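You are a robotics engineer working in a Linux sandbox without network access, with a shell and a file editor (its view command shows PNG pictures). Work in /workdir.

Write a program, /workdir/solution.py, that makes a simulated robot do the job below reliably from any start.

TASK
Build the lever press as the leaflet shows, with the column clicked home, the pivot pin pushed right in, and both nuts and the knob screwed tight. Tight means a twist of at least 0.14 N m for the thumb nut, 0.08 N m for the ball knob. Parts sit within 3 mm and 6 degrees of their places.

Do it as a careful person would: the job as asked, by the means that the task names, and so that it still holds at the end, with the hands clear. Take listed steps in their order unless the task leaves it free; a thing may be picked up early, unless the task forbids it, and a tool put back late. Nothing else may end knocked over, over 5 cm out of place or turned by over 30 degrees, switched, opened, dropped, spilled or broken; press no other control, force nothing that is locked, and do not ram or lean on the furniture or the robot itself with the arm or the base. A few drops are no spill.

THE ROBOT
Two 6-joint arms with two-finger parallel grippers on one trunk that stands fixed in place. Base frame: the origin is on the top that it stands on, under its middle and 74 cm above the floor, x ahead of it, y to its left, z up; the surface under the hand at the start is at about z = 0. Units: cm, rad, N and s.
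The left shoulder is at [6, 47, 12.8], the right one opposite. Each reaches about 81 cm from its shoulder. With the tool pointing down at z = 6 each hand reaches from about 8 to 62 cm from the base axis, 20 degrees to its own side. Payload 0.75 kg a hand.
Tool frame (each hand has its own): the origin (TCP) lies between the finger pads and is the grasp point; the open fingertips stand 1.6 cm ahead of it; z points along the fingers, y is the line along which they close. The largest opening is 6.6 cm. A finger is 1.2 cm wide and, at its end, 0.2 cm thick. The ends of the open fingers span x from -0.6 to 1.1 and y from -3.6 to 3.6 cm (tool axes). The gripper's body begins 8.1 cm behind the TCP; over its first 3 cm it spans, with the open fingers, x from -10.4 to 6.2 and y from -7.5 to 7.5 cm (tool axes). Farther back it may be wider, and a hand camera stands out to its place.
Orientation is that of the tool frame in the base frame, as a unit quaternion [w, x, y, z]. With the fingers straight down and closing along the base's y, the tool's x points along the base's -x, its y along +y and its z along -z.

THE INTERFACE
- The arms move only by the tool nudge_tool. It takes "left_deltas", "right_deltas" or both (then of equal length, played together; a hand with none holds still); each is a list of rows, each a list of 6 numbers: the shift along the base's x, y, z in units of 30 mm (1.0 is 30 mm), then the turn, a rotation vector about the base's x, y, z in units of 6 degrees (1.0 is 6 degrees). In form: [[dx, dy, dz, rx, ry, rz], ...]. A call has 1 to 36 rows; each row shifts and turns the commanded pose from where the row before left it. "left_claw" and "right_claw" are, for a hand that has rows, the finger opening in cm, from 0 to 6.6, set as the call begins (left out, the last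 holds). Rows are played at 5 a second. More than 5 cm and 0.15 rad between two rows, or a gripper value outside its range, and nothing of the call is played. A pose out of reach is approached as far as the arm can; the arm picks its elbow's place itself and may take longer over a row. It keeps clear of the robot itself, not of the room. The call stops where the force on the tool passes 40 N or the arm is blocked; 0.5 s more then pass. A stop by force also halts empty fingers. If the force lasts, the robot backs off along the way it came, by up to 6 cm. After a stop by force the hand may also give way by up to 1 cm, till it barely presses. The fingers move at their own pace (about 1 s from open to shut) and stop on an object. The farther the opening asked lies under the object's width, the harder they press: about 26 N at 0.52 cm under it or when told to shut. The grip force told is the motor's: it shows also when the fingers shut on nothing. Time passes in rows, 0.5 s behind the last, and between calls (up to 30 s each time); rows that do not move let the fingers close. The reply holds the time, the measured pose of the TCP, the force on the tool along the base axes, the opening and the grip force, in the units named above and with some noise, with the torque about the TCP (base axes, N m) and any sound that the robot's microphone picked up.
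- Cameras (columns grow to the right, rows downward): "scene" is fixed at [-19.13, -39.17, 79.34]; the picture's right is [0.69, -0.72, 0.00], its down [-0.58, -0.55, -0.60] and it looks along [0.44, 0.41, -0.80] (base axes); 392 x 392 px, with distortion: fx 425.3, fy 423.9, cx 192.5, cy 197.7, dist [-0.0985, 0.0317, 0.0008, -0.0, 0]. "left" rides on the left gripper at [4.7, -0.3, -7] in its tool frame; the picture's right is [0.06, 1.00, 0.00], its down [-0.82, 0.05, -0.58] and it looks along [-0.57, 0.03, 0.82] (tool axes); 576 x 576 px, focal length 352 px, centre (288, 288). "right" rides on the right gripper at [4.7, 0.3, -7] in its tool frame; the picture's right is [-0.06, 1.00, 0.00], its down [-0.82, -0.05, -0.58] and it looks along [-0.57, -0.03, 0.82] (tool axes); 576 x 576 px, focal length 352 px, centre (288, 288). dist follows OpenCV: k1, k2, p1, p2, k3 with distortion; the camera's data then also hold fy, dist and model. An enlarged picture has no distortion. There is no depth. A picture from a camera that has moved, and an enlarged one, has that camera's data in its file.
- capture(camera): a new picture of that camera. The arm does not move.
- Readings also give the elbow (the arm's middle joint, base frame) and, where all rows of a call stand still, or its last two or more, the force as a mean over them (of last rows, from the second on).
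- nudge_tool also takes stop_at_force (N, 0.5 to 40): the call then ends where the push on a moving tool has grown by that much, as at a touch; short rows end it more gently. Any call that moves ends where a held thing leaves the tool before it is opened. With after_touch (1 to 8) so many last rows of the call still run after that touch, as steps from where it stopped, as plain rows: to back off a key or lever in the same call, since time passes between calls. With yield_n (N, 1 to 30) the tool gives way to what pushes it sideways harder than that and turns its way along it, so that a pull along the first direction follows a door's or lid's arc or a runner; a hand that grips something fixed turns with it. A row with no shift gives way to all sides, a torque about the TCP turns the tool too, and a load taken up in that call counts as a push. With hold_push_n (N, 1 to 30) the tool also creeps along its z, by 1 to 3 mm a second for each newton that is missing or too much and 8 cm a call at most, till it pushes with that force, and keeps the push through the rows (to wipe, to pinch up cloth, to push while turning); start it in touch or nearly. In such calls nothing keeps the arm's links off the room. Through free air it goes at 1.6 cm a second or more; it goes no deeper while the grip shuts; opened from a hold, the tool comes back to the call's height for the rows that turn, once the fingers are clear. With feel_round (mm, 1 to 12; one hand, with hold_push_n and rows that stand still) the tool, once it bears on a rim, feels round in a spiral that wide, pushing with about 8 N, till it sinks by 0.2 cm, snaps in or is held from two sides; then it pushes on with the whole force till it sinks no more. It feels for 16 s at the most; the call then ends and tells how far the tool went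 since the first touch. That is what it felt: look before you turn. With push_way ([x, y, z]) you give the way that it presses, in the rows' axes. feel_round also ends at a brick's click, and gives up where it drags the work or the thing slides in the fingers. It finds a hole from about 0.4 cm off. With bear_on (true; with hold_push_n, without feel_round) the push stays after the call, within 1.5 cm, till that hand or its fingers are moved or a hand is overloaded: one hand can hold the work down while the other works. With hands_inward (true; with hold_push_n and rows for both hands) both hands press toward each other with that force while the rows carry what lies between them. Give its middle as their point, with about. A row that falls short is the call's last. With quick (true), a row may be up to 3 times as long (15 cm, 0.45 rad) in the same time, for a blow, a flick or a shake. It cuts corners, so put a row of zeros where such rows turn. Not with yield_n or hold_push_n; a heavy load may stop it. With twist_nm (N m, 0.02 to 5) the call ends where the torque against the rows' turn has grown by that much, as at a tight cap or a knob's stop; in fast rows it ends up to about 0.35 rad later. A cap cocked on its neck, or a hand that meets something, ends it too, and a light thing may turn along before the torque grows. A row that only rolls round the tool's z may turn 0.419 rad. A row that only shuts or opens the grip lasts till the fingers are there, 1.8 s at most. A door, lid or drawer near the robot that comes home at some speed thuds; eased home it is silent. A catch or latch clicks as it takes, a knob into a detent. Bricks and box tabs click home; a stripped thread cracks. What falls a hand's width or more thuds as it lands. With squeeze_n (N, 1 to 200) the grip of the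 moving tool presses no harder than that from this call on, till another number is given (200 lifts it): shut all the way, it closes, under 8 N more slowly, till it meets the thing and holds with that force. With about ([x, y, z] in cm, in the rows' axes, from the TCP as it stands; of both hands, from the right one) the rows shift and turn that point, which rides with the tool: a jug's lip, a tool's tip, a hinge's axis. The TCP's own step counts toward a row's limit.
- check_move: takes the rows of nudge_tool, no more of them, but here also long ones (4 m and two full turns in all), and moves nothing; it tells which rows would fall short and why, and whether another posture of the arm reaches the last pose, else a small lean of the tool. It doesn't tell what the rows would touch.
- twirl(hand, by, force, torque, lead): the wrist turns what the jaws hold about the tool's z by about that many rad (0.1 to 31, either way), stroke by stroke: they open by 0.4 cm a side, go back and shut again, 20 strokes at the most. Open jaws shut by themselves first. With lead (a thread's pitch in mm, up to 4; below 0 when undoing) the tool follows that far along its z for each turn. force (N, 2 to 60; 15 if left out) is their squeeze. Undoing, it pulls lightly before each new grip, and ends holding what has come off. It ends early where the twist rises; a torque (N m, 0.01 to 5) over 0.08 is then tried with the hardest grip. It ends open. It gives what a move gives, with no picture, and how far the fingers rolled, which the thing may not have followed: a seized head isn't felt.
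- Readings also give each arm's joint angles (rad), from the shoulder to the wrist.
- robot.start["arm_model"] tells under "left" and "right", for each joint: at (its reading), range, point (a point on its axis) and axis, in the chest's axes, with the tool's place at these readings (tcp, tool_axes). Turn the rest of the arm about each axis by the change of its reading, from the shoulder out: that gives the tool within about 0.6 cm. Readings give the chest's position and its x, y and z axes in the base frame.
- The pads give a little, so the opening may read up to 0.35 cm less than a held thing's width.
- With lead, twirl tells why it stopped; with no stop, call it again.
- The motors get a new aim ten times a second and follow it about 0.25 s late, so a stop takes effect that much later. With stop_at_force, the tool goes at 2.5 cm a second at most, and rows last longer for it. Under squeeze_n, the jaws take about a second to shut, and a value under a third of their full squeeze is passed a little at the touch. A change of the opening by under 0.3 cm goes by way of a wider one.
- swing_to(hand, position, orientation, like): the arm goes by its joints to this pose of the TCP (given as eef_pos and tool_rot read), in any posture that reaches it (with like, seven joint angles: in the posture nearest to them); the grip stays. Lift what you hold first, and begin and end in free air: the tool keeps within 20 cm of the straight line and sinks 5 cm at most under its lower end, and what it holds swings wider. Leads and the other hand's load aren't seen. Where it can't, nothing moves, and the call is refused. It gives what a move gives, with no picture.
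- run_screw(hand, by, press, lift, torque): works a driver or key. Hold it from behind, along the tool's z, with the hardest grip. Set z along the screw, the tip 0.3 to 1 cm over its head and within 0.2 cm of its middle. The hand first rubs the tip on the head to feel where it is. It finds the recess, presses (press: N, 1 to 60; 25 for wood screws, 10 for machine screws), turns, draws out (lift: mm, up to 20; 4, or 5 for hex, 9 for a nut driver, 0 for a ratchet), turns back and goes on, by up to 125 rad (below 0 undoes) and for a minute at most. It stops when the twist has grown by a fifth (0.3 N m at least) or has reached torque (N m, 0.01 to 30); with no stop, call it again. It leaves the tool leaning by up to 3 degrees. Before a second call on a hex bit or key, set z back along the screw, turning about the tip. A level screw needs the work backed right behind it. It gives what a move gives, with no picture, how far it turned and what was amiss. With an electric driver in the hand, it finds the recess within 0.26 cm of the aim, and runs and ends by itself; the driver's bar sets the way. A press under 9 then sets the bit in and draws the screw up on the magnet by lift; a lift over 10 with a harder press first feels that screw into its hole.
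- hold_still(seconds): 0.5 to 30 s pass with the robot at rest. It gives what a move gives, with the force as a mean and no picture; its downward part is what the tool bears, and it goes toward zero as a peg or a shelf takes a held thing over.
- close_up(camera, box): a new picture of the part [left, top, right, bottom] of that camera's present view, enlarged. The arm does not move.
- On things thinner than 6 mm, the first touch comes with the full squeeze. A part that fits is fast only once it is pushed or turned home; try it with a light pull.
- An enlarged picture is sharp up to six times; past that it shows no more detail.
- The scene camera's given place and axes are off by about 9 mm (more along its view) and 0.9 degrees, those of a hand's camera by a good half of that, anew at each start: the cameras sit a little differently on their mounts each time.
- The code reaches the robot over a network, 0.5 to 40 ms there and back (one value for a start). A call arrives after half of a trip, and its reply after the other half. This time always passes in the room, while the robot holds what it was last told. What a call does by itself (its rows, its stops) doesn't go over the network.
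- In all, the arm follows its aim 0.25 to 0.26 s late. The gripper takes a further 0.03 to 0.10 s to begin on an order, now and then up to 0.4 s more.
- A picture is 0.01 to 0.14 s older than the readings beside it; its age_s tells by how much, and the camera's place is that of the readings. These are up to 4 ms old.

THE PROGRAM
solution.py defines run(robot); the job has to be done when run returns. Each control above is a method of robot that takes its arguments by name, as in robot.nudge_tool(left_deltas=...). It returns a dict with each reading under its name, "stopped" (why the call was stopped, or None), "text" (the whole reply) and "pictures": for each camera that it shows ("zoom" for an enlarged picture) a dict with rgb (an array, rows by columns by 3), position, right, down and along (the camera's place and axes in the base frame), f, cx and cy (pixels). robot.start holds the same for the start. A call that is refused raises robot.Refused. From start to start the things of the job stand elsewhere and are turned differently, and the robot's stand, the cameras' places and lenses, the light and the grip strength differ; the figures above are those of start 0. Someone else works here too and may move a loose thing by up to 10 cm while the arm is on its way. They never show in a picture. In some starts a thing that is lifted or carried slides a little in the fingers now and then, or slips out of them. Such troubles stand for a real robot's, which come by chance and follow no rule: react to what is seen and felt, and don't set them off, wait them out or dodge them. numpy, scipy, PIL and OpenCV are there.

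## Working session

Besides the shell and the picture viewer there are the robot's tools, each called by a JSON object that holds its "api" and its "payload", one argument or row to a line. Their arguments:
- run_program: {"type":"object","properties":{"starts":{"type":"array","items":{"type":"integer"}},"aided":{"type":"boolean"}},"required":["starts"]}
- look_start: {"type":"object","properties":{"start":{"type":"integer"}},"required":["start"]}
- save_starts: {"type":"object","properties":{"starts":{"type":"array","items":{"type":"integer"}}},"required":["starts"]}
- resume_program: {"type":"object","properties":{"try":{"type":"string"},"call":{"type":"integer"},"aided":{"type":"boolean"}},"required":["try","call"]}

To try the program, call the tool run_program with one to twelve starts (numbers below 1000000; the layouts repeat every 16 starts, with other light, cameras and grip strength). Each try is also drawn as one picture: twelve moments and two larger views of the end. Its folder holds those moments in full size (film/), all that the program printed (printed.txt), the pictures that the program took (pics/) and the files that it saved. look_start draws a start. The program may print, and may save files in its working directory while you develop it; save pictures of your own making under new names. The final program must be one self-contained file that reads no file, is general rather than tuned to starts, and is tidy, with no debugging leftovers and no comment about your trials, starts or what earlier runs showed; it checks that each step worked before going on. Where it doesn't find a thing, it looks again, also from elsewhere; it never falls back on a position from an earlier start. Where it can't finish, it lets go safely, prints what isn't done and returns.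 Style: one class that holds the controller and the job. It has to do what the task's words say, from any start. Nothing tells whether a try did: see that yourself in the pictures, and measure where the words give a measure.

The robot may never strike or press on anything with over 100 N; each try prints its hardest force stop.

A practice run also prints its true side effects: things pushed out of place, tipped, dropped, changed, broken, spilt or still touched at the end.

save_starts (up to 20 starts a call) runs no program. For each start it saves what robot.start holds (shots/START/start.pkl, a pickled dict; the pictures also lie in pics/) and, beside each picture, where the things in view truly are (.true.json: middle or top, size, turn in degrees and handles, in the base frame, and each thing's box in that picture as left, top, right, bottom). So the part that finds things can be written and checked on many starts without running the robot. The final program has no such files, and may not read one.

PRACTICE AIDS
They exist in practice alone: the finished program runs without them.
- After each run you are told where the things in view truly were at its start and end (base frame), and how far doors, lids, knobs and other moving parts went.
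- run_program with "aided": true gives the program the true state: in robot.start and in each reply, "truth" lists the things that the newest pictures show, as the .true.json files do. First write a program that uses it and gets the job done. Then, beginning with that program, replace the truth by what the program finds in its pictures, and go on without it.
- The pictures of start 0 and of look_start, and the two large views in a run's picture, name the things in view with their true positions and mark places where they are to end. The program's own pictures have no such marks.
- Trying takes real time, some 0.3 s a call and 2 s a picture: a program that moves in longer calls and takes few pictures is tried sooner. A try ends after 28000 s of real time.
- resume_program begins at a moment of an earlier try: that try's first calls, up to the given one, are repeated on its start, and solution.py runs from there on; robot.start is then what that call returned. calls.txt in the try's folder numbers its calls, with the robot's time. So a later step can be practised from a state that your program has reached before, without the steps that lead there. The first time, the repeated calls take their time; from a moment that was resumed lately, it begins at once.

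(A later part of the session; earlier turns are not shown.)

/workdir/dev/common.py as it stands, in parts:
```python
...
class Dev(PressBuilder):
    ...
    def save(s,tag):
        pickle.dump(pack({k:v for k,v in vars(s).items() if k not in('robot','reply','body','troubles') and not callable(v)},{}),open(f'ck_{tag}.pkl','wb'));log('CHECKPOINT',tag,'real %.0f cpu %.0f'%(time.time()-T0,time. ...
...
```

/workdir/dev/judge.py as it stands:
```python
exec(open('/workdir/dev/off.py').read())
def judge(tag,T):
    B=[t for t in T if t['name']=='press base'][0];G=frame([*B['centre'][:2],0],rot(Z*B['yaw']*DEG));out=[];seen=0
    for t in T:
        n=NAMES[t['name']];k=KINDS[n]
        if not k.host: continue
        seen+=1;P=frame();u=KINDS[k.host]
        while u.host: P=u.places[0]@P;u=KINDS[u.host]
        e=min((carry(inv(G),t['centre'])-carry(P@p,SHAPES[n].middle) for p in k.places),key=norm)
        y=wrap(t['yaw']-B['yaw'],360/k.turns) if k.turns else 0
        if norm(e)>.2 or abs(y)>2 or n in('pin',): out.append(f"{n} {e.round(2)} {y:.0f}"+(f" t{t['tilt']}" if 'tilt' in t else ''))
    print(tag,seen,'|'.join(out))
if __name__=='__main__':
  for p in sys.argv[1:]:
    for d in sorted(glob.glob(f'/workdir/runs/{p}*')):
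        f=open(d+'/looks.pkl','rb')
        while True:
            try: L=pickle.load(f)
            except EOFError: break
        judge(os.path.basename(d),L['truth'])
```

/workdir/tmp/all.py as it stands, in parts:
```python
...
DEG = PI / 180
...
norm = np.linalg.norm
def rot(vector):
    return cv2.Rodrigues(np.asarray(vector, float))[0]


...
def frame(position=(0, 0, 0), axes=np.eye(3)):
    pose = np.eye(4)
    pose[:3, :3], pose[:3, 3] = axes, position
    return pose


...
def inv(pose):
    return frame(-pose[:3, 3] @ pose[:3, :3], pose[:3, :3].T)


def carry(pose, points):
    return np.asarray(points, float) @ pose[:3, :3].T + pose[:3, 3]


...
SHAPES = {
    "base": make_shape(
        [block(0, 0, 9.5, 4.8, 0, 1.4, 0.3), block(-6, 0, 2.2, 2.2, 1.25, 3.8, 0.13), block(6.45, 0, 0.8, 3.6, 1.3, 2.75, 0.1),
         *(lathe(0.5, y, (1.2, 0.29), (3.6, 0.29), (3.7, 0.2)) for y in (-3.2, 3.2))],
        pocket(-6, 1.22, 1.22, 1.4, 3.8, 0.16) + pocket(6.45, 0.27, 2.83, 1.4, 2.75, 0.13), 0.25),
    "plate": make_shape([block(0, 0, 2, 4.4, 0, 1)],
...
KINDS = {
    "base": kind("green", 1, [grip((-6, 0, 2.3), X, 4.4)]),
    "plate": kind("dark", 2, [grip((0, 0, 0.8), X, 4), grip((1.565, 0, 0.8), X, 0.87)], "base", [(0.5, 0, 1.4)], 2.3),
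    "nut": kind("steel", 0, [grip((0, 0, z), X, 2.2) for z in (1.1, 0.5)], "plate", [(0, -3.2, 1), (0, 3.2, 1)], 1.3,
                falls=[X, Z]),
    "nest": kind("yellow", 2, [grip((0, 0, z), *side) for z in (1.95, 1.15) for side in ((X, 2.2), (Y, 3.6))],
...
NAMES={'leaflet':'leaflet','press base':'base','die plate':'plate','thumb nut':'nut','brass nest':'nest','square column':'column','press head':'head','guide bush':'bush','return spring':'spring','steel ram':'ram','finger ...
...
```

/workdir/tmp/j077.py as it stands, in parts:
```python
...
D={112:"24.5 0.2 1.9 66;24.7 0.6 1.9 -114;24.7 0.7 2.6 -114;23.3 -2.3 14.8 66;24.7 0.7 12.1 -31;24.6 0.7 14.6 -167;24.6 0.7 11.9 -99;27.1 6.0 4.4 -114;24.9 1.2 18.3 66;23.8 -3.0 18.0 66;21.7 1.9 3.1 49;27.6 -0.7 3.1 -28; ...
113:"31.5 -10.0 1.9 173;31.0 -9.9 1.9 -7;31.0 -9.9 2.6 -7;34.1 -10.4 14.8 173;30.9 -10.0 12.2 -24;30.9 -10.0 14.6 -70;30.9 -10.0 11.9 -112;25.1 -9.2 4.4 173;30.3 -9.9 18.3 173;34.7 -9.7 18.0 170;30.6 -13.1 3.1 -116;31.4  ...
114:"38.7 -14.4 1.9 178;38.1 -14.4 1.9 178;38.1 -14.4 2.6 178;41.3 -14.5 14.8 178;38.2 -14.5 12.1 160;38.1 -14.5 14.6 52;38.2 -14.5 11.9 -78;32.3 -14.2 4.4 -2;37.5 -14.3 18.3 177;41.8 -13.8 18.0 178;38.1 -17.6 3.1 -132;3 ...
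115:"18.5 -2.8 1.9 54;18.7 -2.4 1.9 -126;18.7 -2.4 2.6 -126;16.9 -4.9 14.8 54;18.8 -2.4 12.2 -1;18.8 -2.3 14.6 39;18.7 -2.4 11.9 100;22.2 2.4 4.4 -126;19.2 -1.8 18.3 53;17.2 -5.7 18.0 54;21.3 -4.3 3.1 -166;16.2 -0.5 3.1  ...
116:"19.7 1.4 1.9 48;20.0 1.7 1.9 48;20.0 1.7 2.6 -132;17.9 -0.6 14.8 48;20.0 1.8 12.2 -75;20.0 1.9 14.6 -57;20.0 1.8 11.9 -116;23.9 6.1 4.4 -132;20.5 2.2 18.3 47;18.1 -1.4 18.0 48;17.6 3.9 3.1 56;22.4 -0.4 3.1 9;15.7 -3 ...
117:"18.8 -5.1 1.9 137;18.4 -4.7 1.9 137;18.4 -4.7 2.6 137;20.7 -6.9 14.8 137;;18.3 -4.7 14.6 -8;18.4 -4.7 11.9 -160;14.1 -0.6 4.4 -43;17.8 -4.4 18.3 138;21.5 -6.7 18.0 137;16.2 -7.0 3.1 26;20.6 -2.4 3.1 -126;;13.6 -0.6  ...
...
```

```bash
cd /workdir && cat src/b_kit.py | cut -c1-170
```

```text
# ---------------------------------------------------------------- the kit

def bore(x, y, radius, low, high, chamfer):
    """A round hole with a chamfered mouth."""
    return [lathe(x, y, (low, radius), (high - chamfer, radius)),
            lathe(x, y, (high - chamfer, radius), (high, radius + chamfer))]


def pocket(x, a, b, low, high, chamfer):
    """A rectangular hole with a chamfered mouth."""
    return [square(x, 0, (low, a, b), (high - chamfer, a, b)),
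            square(x, 0, (high - chamfer, a, b), (high, a + chamfer, b + chamfer))]


def pin_hole(x, z, half):
    """A hole along y, chamfered at both ends."""
    return [crosswise(x, z, (0.1 - half, 0.415), (half - 0.1, 0.415)),
            *(crosswise(x, z, (s * (half - 0.1), 0.415), (s * half, 0.515)) for s in (-1, 1))]


SHAPES = {
    "base": make_shape(
        [block(0, 0, 9.5, 4.8, 0, 1.4, 0.3), block(-6, 0, 2.2, 2.2, 1.25, 3.8, 0.13), block(6.45, 0, 0.8, 3.6, 1.3, 2.75, 0.1),
         *(lathe(0.5, y, (1.2, 0.29), (3.6, 0.29), (3.7, 0.2)) for y in (-3.2, 3.2))],
        pocket(-6, 1.22, 1.22, 1.4, 3.8, 0.16) + pocket(6.45, 0.27, 2.83, 1.4, 2.75, 0.13), 0.25),
    "plate": make_shape([block(0, 0, 2, 4.4, 0, 1)],
                        pocket(0, 1.13, 1.83, 0, 1, 0.1) + bore(0, -3.2, 0.34, 0, 1, 0.1) + bore(0, 3.2, 0.34, 0, 1, 0.1)),
    "nut": make_shape([lathe(0, 0, (0.4, 1.1), (1.3, 1.1), (1.4, 1.06)), lathe(0, 0, (0, 0.7), (0.4, 0.7))],
                      bore(0, 0, 0.34, 0, 1.4, 0.08)),
    "nest": make_shape([square(0, 0, (0, 1.04, 1.74), (0.06, 1.1, 1.8), (1.17, 1.1, 1.8)), block(0, 0, 1.1, 1.8, 1.23, 2.33)],
                       pocket(0, 0.34, 1.35, 1.2, 2.33, 0.06)),
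    "guard": make_shape([square(0, 0, (0, 0.24, 2.8), (5.6, 0.24, 2.8), (6, 0.24, 2.4))]),
    "column": make_shape([square(0, 0, (0, 1.15, 1.15), (0.05, 1.2, 1.2), (9, 1.2, 1.2)),
                          square(0, 0, (9, 0.8, 0.8), (11.08, 0.8, 0.8), (11.23, 0.66, 0.66))]),
    "head": make_shape(
        [block(3.25, 0, 5.05, 1.7, 0, 2.4, 0.08), block(2.7, 0, 1.1, 0.635, 2.4, 6.8),
         *(block(2.7, y, 1.1, 0.3825, 2.3, 8.8, 0.1) for y in (-1.0175, 1.0175))],
        [block(0, 0, 0.825, 0.825, 0, 2.4)] + bore(6.5, 0, 0.925, 0, 2.4, 0.12) + pin_hole(2.7, 7.6, 1.4), 0.2),
    "bush": make_shape([lathe(0, 0, (0, 0.83), (0.07, 0.9), (2.4, 0.9)), lathe(0, 0, (2.4, 1.3), (3.2, 1.3)),
                        lathe(0, 0, (3.2, 0.645), (3.7, 0.645))], bore(0, 0, 0.54, 0, 3.7, 0.08)),
    "spring": make_shape([lathe(0, 0, (0.21, 0.98), (1.99, 0.98))], [lathe(0, 0, (0.21, 0.745), (1.99, 0.745))]),
    "ram": make_shape([lathe(0, 0, (0, 0.4), (0.1, 0.5), (8.6, 0.5)), lathe(0, 0, (8.6, 1.1), (9.6, 1.1))]),
    "lever": make_shape(
        [slab([(-2.2, 0), (-1.23, 0), (-1.13, 0.1), (-1.13, 2), (-2.2, 2)], 0.6), block(0, 0, 1.13, 0.6, 0.4, 2),
         slab([(1.13, 0.1), (1.23, 0), (5.3, 0), (10.8, 1.1), (10.8, 2), (1.13, 2)], 0.6),
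         lathe(9.95, 0, (2, 0.39), (3.1, 0.39), (3.2, 0.3))], pin_hole(0, 1.2, 0.6)),
    "pin": make_shape([lathe(0, 0, (-1.8, 1), (0, 1), sides=6)[:, [0, 2, 1]],
                       crosswise(0, 0, (0, 0.4), (2.88, 0.4), (3.1, 0.25))]),
    "knob": make_shape([lathe(0, 0, *((1.22 + 1.5 * np.sin(a), 1.5 * np.cos(a)) for a in np.linspace(-0.95, 1.45, 9)), sides=16)],
                       ball=(1.22 * Z, 1.47)),
    "holder": make_shape([block(-2.6, 0, 2.2, 3.6, 0, 3), block(2.2, 0, 2.6, 3.6, 0, 1.58)],
                         [lathe(-2.6, 0, (0.4, 0.65), (3, 0.65)), block(2.6, 0, 0.4, 2.97, 0.4, 1.58)], 0.25),
    "leaflet": make_shape([slab([(-9.65, 0.2), (4.5, 26.5), (4.8, 26.35), (-9.35, 0.05)], 21)], spacing=0.5, berth=1.5),
}
SHAPES["spring"].corners = lathe(0, 0, (0, 1), (2.2, 1))  # It rests on its wire ends, beyond the rims that show.


def grip(point, across, width, tilt=0, blind=(0, 0)):
    """Where the pads meet a part, the line along which they close, the tool's best tilt about that line
    in degrees, and the tilts at which the part would hide itself from the hand's camera."""
    return Bag(point=np.array(point, float), across=across, width=width, tilt=tilt, blind=blind)


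def kind(colour, turns, grips=(), host=None, places=(), depth=0.0, way=-Z, camera=None, hover=0.35, lead=frame(), falls=()):
    """A part: its turns of symmetry (0 if round), its places on its host, how deep and which way it goes in,
    the side of the host from which that is best watched, how far out and how far askew it is lined up,
    and the sides on which it can come to lie when it falls."""
    spins = [turn(Z * angle) for angle in np.linspace(0, 2 * PI, turns or 24, endpoint=False)]
    return Bag(colour=colour, turns=turns, spins=spins, grips=grips, host=host, places=[frame(p) for p in places],
               depth=depth, way=way, camera=camera, hover=hover, lead=lead, rests=[-Z, *falls])


def slant(degrees):
    """The way down as a part sees it when it has tipped by that much about its y."""
    return rot(-Y * degrees * DEG) @ -Z


def cocked(degrees, shift):
    """The lever raised by that much about the rear edge of the fork's floor, and shifted along itself."""
    return frame((-1.1, 0, 0.4), rot(-Y * degrees * DEG)) @ frame((1.1 + shift, 0, -0.4))


KINDS = {
    "base": kind("green", 1, [grip((-6, 0, 2.3), X, 4.4)]),
    "plate": kind("dark", 2, [grip((0, 0, 0.8), X, 4), grip((1.565, 0, 0.8), X, 0.87)], "base", [(0.5, 0, 1.4)], 2.3),
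    "nut": kind("steel", 0, [grip((0, 0, z), X, 2.2) for z in (1.1, 0.5)], "plate", [(0, -3.2, 1), (0, 3.2, 1)], 1.3,
                falls=[X, Z]),
    "nest": kind("yellow", 2, [grip((0, 0, z), *side) for z in (1.95, 1.15) for side in ((X, 2.2), (Y, 3.6))],
                 "plate", [(0, 0, 0)], 1.0, hover=1.6, falls=[X, Y, Z]),
    "guard": kind("yellow", 2, [grip((0, 0, 4.8), Y, 5.6), grip((0, 0, 5), X, 0.5), grip((0.45, 0, 3.4), Y, 5.6),
                                grip((0.45, 0, 3), Z, 6)], "base", [(6.45, 0, 1.4)], 1.4, falls=[X, Y, Z]),
    "column": kind("steel", 4, [grip((0, 0, 10.4), X, 1.6), grip((0, 0, 5.5), X, 2.4)], "base", [(-6, 0, 1.4)], 2.4,
                   camera=-X, falls=[X]),
    "head": kind("green", 1, [grip((2.7, 0, 7.4), Y, 2.8), grip((2.7, 0, 4.2), X, 2.2), grip((2.7, 0, 3.4), Y, 2.8)],
                 "column", [(0, 0, 9)], 2.25, camera=-X, falls=[Y, -Y, slant(125), slant(-118)]),
    "bush": kind("yellow", 0, [grip((0, 0, 3.1), X, 2.6), grip((0, 0, 2.7), X, 2.6), grip((0, 0, 1), X, 1.8)],
                 "head", [(6.5, 0, 0)], 2.4, camera=X, falls=[slant(80.3), Z]),
    "spring": kind("blue", 0, [grip((0, 0, z), X, 2) for z in (1.4, 1.1)], "head", [(6.5, 0, 3.2)], 0.65, camera=X,
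                   falls=[X]),
    "ram": kind("steel", 0, [grip((0, 0, 9.2), X, 2.2, -8, (0, 50)), grip((0, 0, 6.6), X, 1, -8, (0, 50))],
                "head", [(6.5, 0, -3.2)], 6.9, camera=X, hover=2.05, falls=[slant(86)]),
    "lever": kind("red", 1, [grip((3.5, 0, 1.2), Y, 1.2, 4), grip((5.9, 0, 1.03), Z, 1.95, 90)], "head", [(2.7, 0, 6.4)], 2.0,
                  camera=-X, lead=frame(0.2 * Z) @ cocked(6, -0.45), falls=[-X, Y, -Y]),
    "pin": kind("steel", 1, [grip((0, -1.1, 0.05), X, 2, 15), grip((0, 0.65, 0), Y, 4.9)], "head", [(2.7, -1.4, 7.6)], 3.1,
                way=Y, camera=-Y, falls=[-Y]),
    "knob": kind("dark", 0, [grip((0, 0, 1.25), X, 2.9)], "lever", [(9.95, 0, 2)], 1.2, camera=X, falls=[X]),
    "holder": kind("wood", 1),
    "leaflet": kind("steel", 1),
}
PLAINEST_FIRST = "base leaflet head lever holder spring nest bush knob plate column pin nut ram guard".split()
TWISTS = {"nut": 0.14, "knob": 0.08}
THREAD = 12 * PI
# The gap that a seated part may seem to leave. It is wider where a click or the twist already tells that it is home.
SEATED = dict.fromkeys(KINDS, 0.16) | {"nut": 0.25, "column": 0.25, "knob": 0.8}
IN_HOLDER = {"ram": frame((-2.6, 0, 0.4)), "guard": frame((2.6, 0, 0.4))}


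def resting(shape, down, yaw, place):
    """The pose of a shape that lies on the table with its middle over that place."""
    axes = rot(Z * yaw) @ (rot(X * PI) if down[2] > 0.99 else rot(swing(down, -Z)))
    return frame([*(place[:2] - (axes @ shape.middle)[:2]), -(shape.corners @ axes[2]).min()], axes)


def leanings(turns):
    """Ways down, about 20 degrees apart, for a part that leans on something."""
    return [rot(Z * yaw) @ slant(tip) for tip in range(20, 180, 20)
            for yaw in (np.arange(0, 2 * PI / turns, 0.4 / np.sin(tip * DEG)) if turns else [0])]
```

```bash
cd /workdir && grep -n "places" src/*.py | cut -c1-190; ls; ls tmp | head -100 | tr '\n' ' '
```

```text
src/b_kit.py:66:def kind(colour, turns, grips=(), host=None, places=(), depth=0.0, way=-Z, camera=None, hover=0.35, lead=frame(), falls=()):
src/b_kit.py:67:    """A part: its turns of symmetry (0 if round), its places on its host, how deep and which way it goes in,
src/b_kit.py:71:    return Bag(colour=colour, turns=turns, spins=spins, grips=grips, host=host, places=[frame(p) for p in places],
src/c_vision.py:156:        places, strengths = edge_candidates(view, pixels, normals, int(2.5 * stage[0]) + 2, 1.6 if scale > 70 else 0.8)
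src/c_vision.py:159:            odds = strengths * np.exp(-0.5 * ((places - (jacobian @ change)[:, None]) / width) ** 2)
src/c_vision.py:162:            change = np.linalg.solve(information + tie, jacobian.T @ (share * places).sum(1) - tie @ base)
src/c_vision.py:164:    miss = places - (jacobian @ change)[:, None]
src/e_control.py:36:                       for name, entry in KINDS.items() for seat in entry.places or [None]]
src/f_sight.py:50:        """Adjusts the arms' errors, the camera mounts and the places of the things to all that the views show."""
src/f_sight.py:203:        places = np.stack(np.meshgrid(np.arange(36, 72, 0.8), np.arange(-26, 26, 0.8), 0), -1).reshape(-1, 1, 3)
src/f_sight.py:208:        scores = np.zeros((len(yaws), len(places)))
src/f_sight.py:214:                    points = carry(inv(view.eye), places + (edges[:, :3] + offset * outward) @ rot(Z * yaw).T)
src/f_sight.py:217:        leaflet.pose, leaflet.lost = frame(places[place, 0], rot(Z * yaws[yaw])), False
src/g_plan.py:128:        places = [np.array([x, y, 0.0]) for x in range(8, 42, 3) for y in range(-33, 34, 3)]
src/g_plan.py:129:        rooms = [gaps([(disc, frame(place))], obstacles).min() for place in places]
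src/g_plan.py:130:        costs = [max(norm(place - arm.shoulder) for arm in self.arms) - 3 * room for place, room in zip(places, rooms)]
src/g_plan.py:132:            if rooms[k] > 0.8 and all(norm(places[k] - other) > 5 + 0.2 * len(spots) for other in spots):
src/g_plan.py:133:                spots.append(places[k])
build.py
data
dev
final.py
pics
runs
shots
solution.py
src
start0
tmp
a.png a0.1.png a1.3.png all.png all.py b.png ck_x.pkl d1.py dp1.txt dp2.txt e.py e1.py e2.py e3.py e4.py e5.py end077.png final_064.py final_077.py j077.py k.py k2.py lays.py leaf.png log.txt m0.png m1.png m10.png m11.png m12.png m13.png m14.png m15.png m2.png m3.png m4.png m5.png m6.png m7.png m8.png m9.png mv.py n2.py n43.py o.txt o0.txt o1 o1.txt o2 o2.txt par0.json q.py r1.py src_050 src_056 src_058 src_059 src_062 src_063 src_067 src_073 st.py t.py t1.py t2.py t3.py t4.py 
```

```bash
cd /workdir && cat >> tmp/j077.py <<'E'
print('mean offsets from the places, in the base part\'s axes')
import collections
E=collections.defaultdict(list);R=collections.defaultdict(list)
for s,d in D.items():
    T=[dict(name=n,centre=np.array(v.split()[:3],float),yaw=float(v.split()[3])) for n,v in zip(N,d.split(';')) if v]
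    B=T[0];G=frame([*B['centre'][:2],0],rot(Z*B['yaw']*DEG));e={}
    for t in T[1:]:
        n=NAMES[t['name']];k=KINDS[n];P=frame();u=KINDS[k.host]
        while u.host: P=u.places[0]@P;u=KINDS[u.host]
        e[n]=min((carry(inv(G),t['centre'])-carry(P@p,SHAPES[n].middle) for p in k.places),key=norm);E[n].append(np.r_[e[n],t['centre'][2]])
    for n in e:
        h=KINDS[n].host
        if h=='base' or h in e: R[n].append(norm(e[n]-e.get(h,0)))
for n in sorted(E,key=lambda n:E[n][0][3]): print(f'{n:7}',np.mean(E[n],0).round(2),'worst against host',round(max(R[n]),2))
E
python3 tmp/j077.py | tail -13
python3 - <<'E'
import glob,os
from PIL import Image
W=Image.new('RGB',(4*450,2*450))
for r,(s,sel) in enumerate(((121,[-14,-12,-11,-1]),(122,[-40,-36,-22,-2]))):
    F=sorted(glob.glob(f'/workdir/runs/077_start{s}/pics/*.png'),key=lambda f:int(os.path.basename(f).split('_')[0]))
    for c,k in enumerate(sel):
        W.paste(Image.open(F[k]).crop((100,100,476,476)).resize((450,450),Image.LANCZOS),(c*450,r*450))
W.save('/workdir/tmp/end077b.png')
E
```

```text
mean offsets from the places, in the base part's axes
plate   [ 0.02 -0.   -0.    1.9 ] worst against host 0.1
nest    [0.03 0.   0.03 2.6 ] worst against host 0.11
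nut     [0.01 0.01 0.   3.1 ] worst against host 0.1
guard   [-0.03  0.01 -0.    4.4 ] worst against host 0.15
column  [ 0.01 -0.   -0.02  7.  ] worst against host 0.14
ram     [ 0.02  0.04 -0.1  11.9 ] worst against host 0.24
bush    [ 0.03  0.02 -0.1  12.15] worst against host 0.24
spring  [ 0.08  0.05 -0.1  14.6 ] worst against host 0.18
head    [ 0.09  0.04 -0.   14.8 ] worst against host 0.17
pin     [ 0.16  0.05 -0.   18.  ] worst against host 0.14
lever   [ 0.17  0.01 -0.1  18.3 ] worst against host 0.22
knob    [ 0.18 -0.02 -0.25 19.9 ] worst against host 0.27
```

View /workdir/tmp/end077b.png

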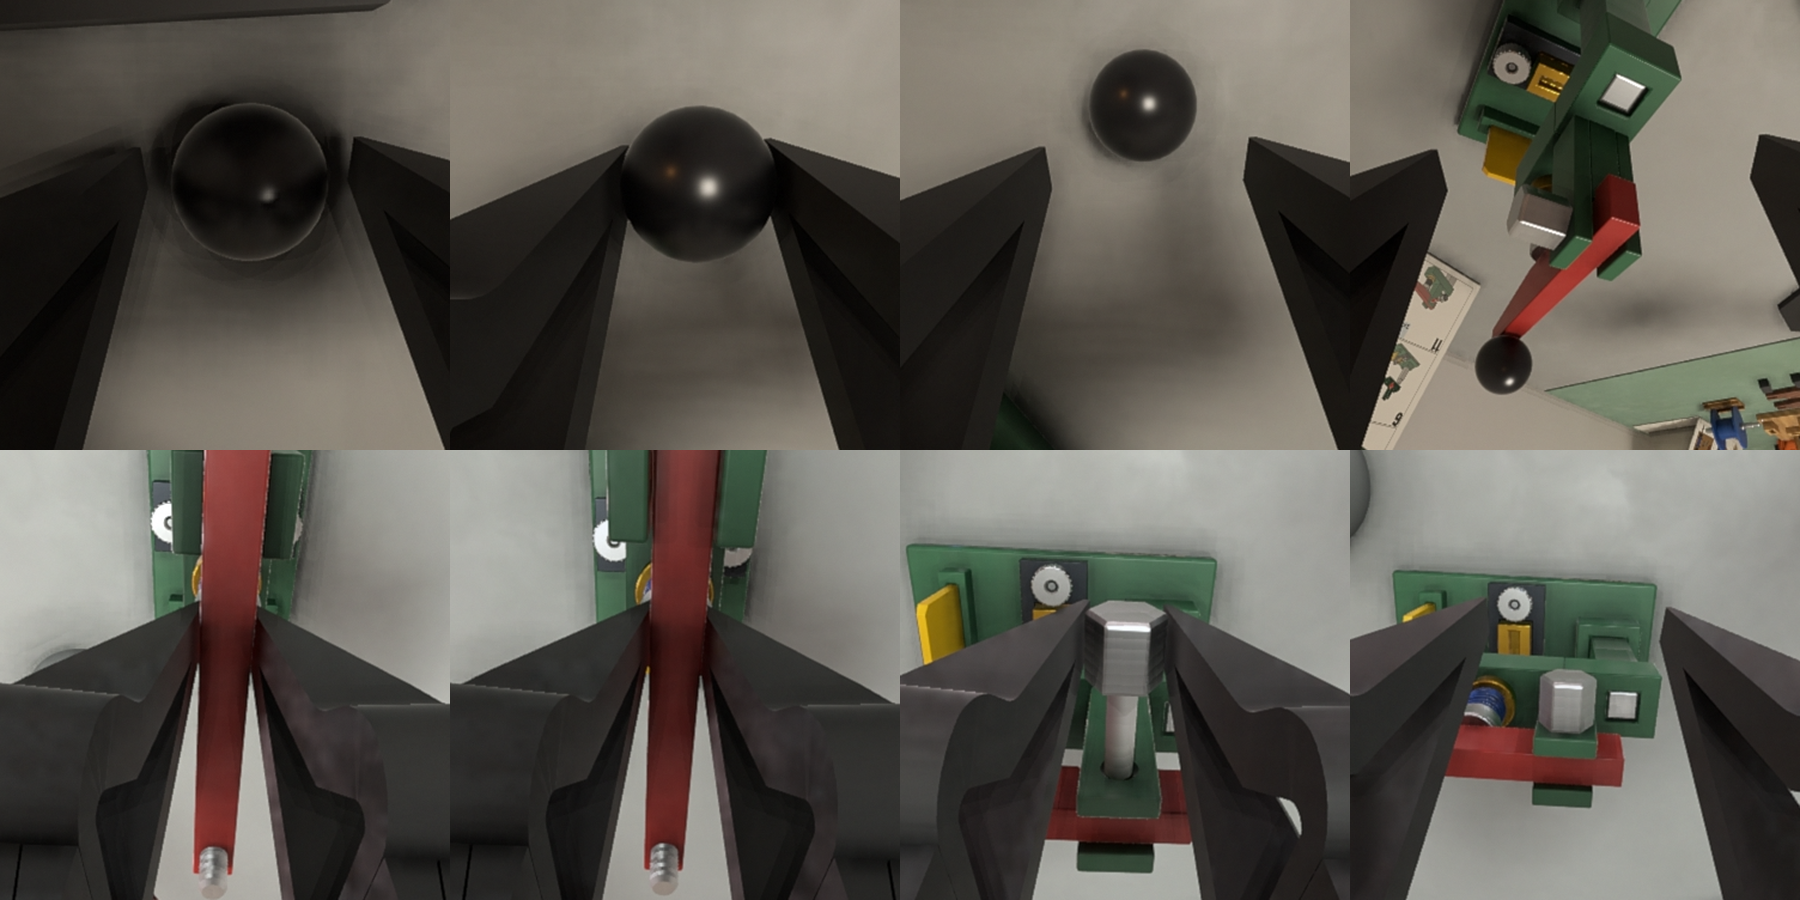

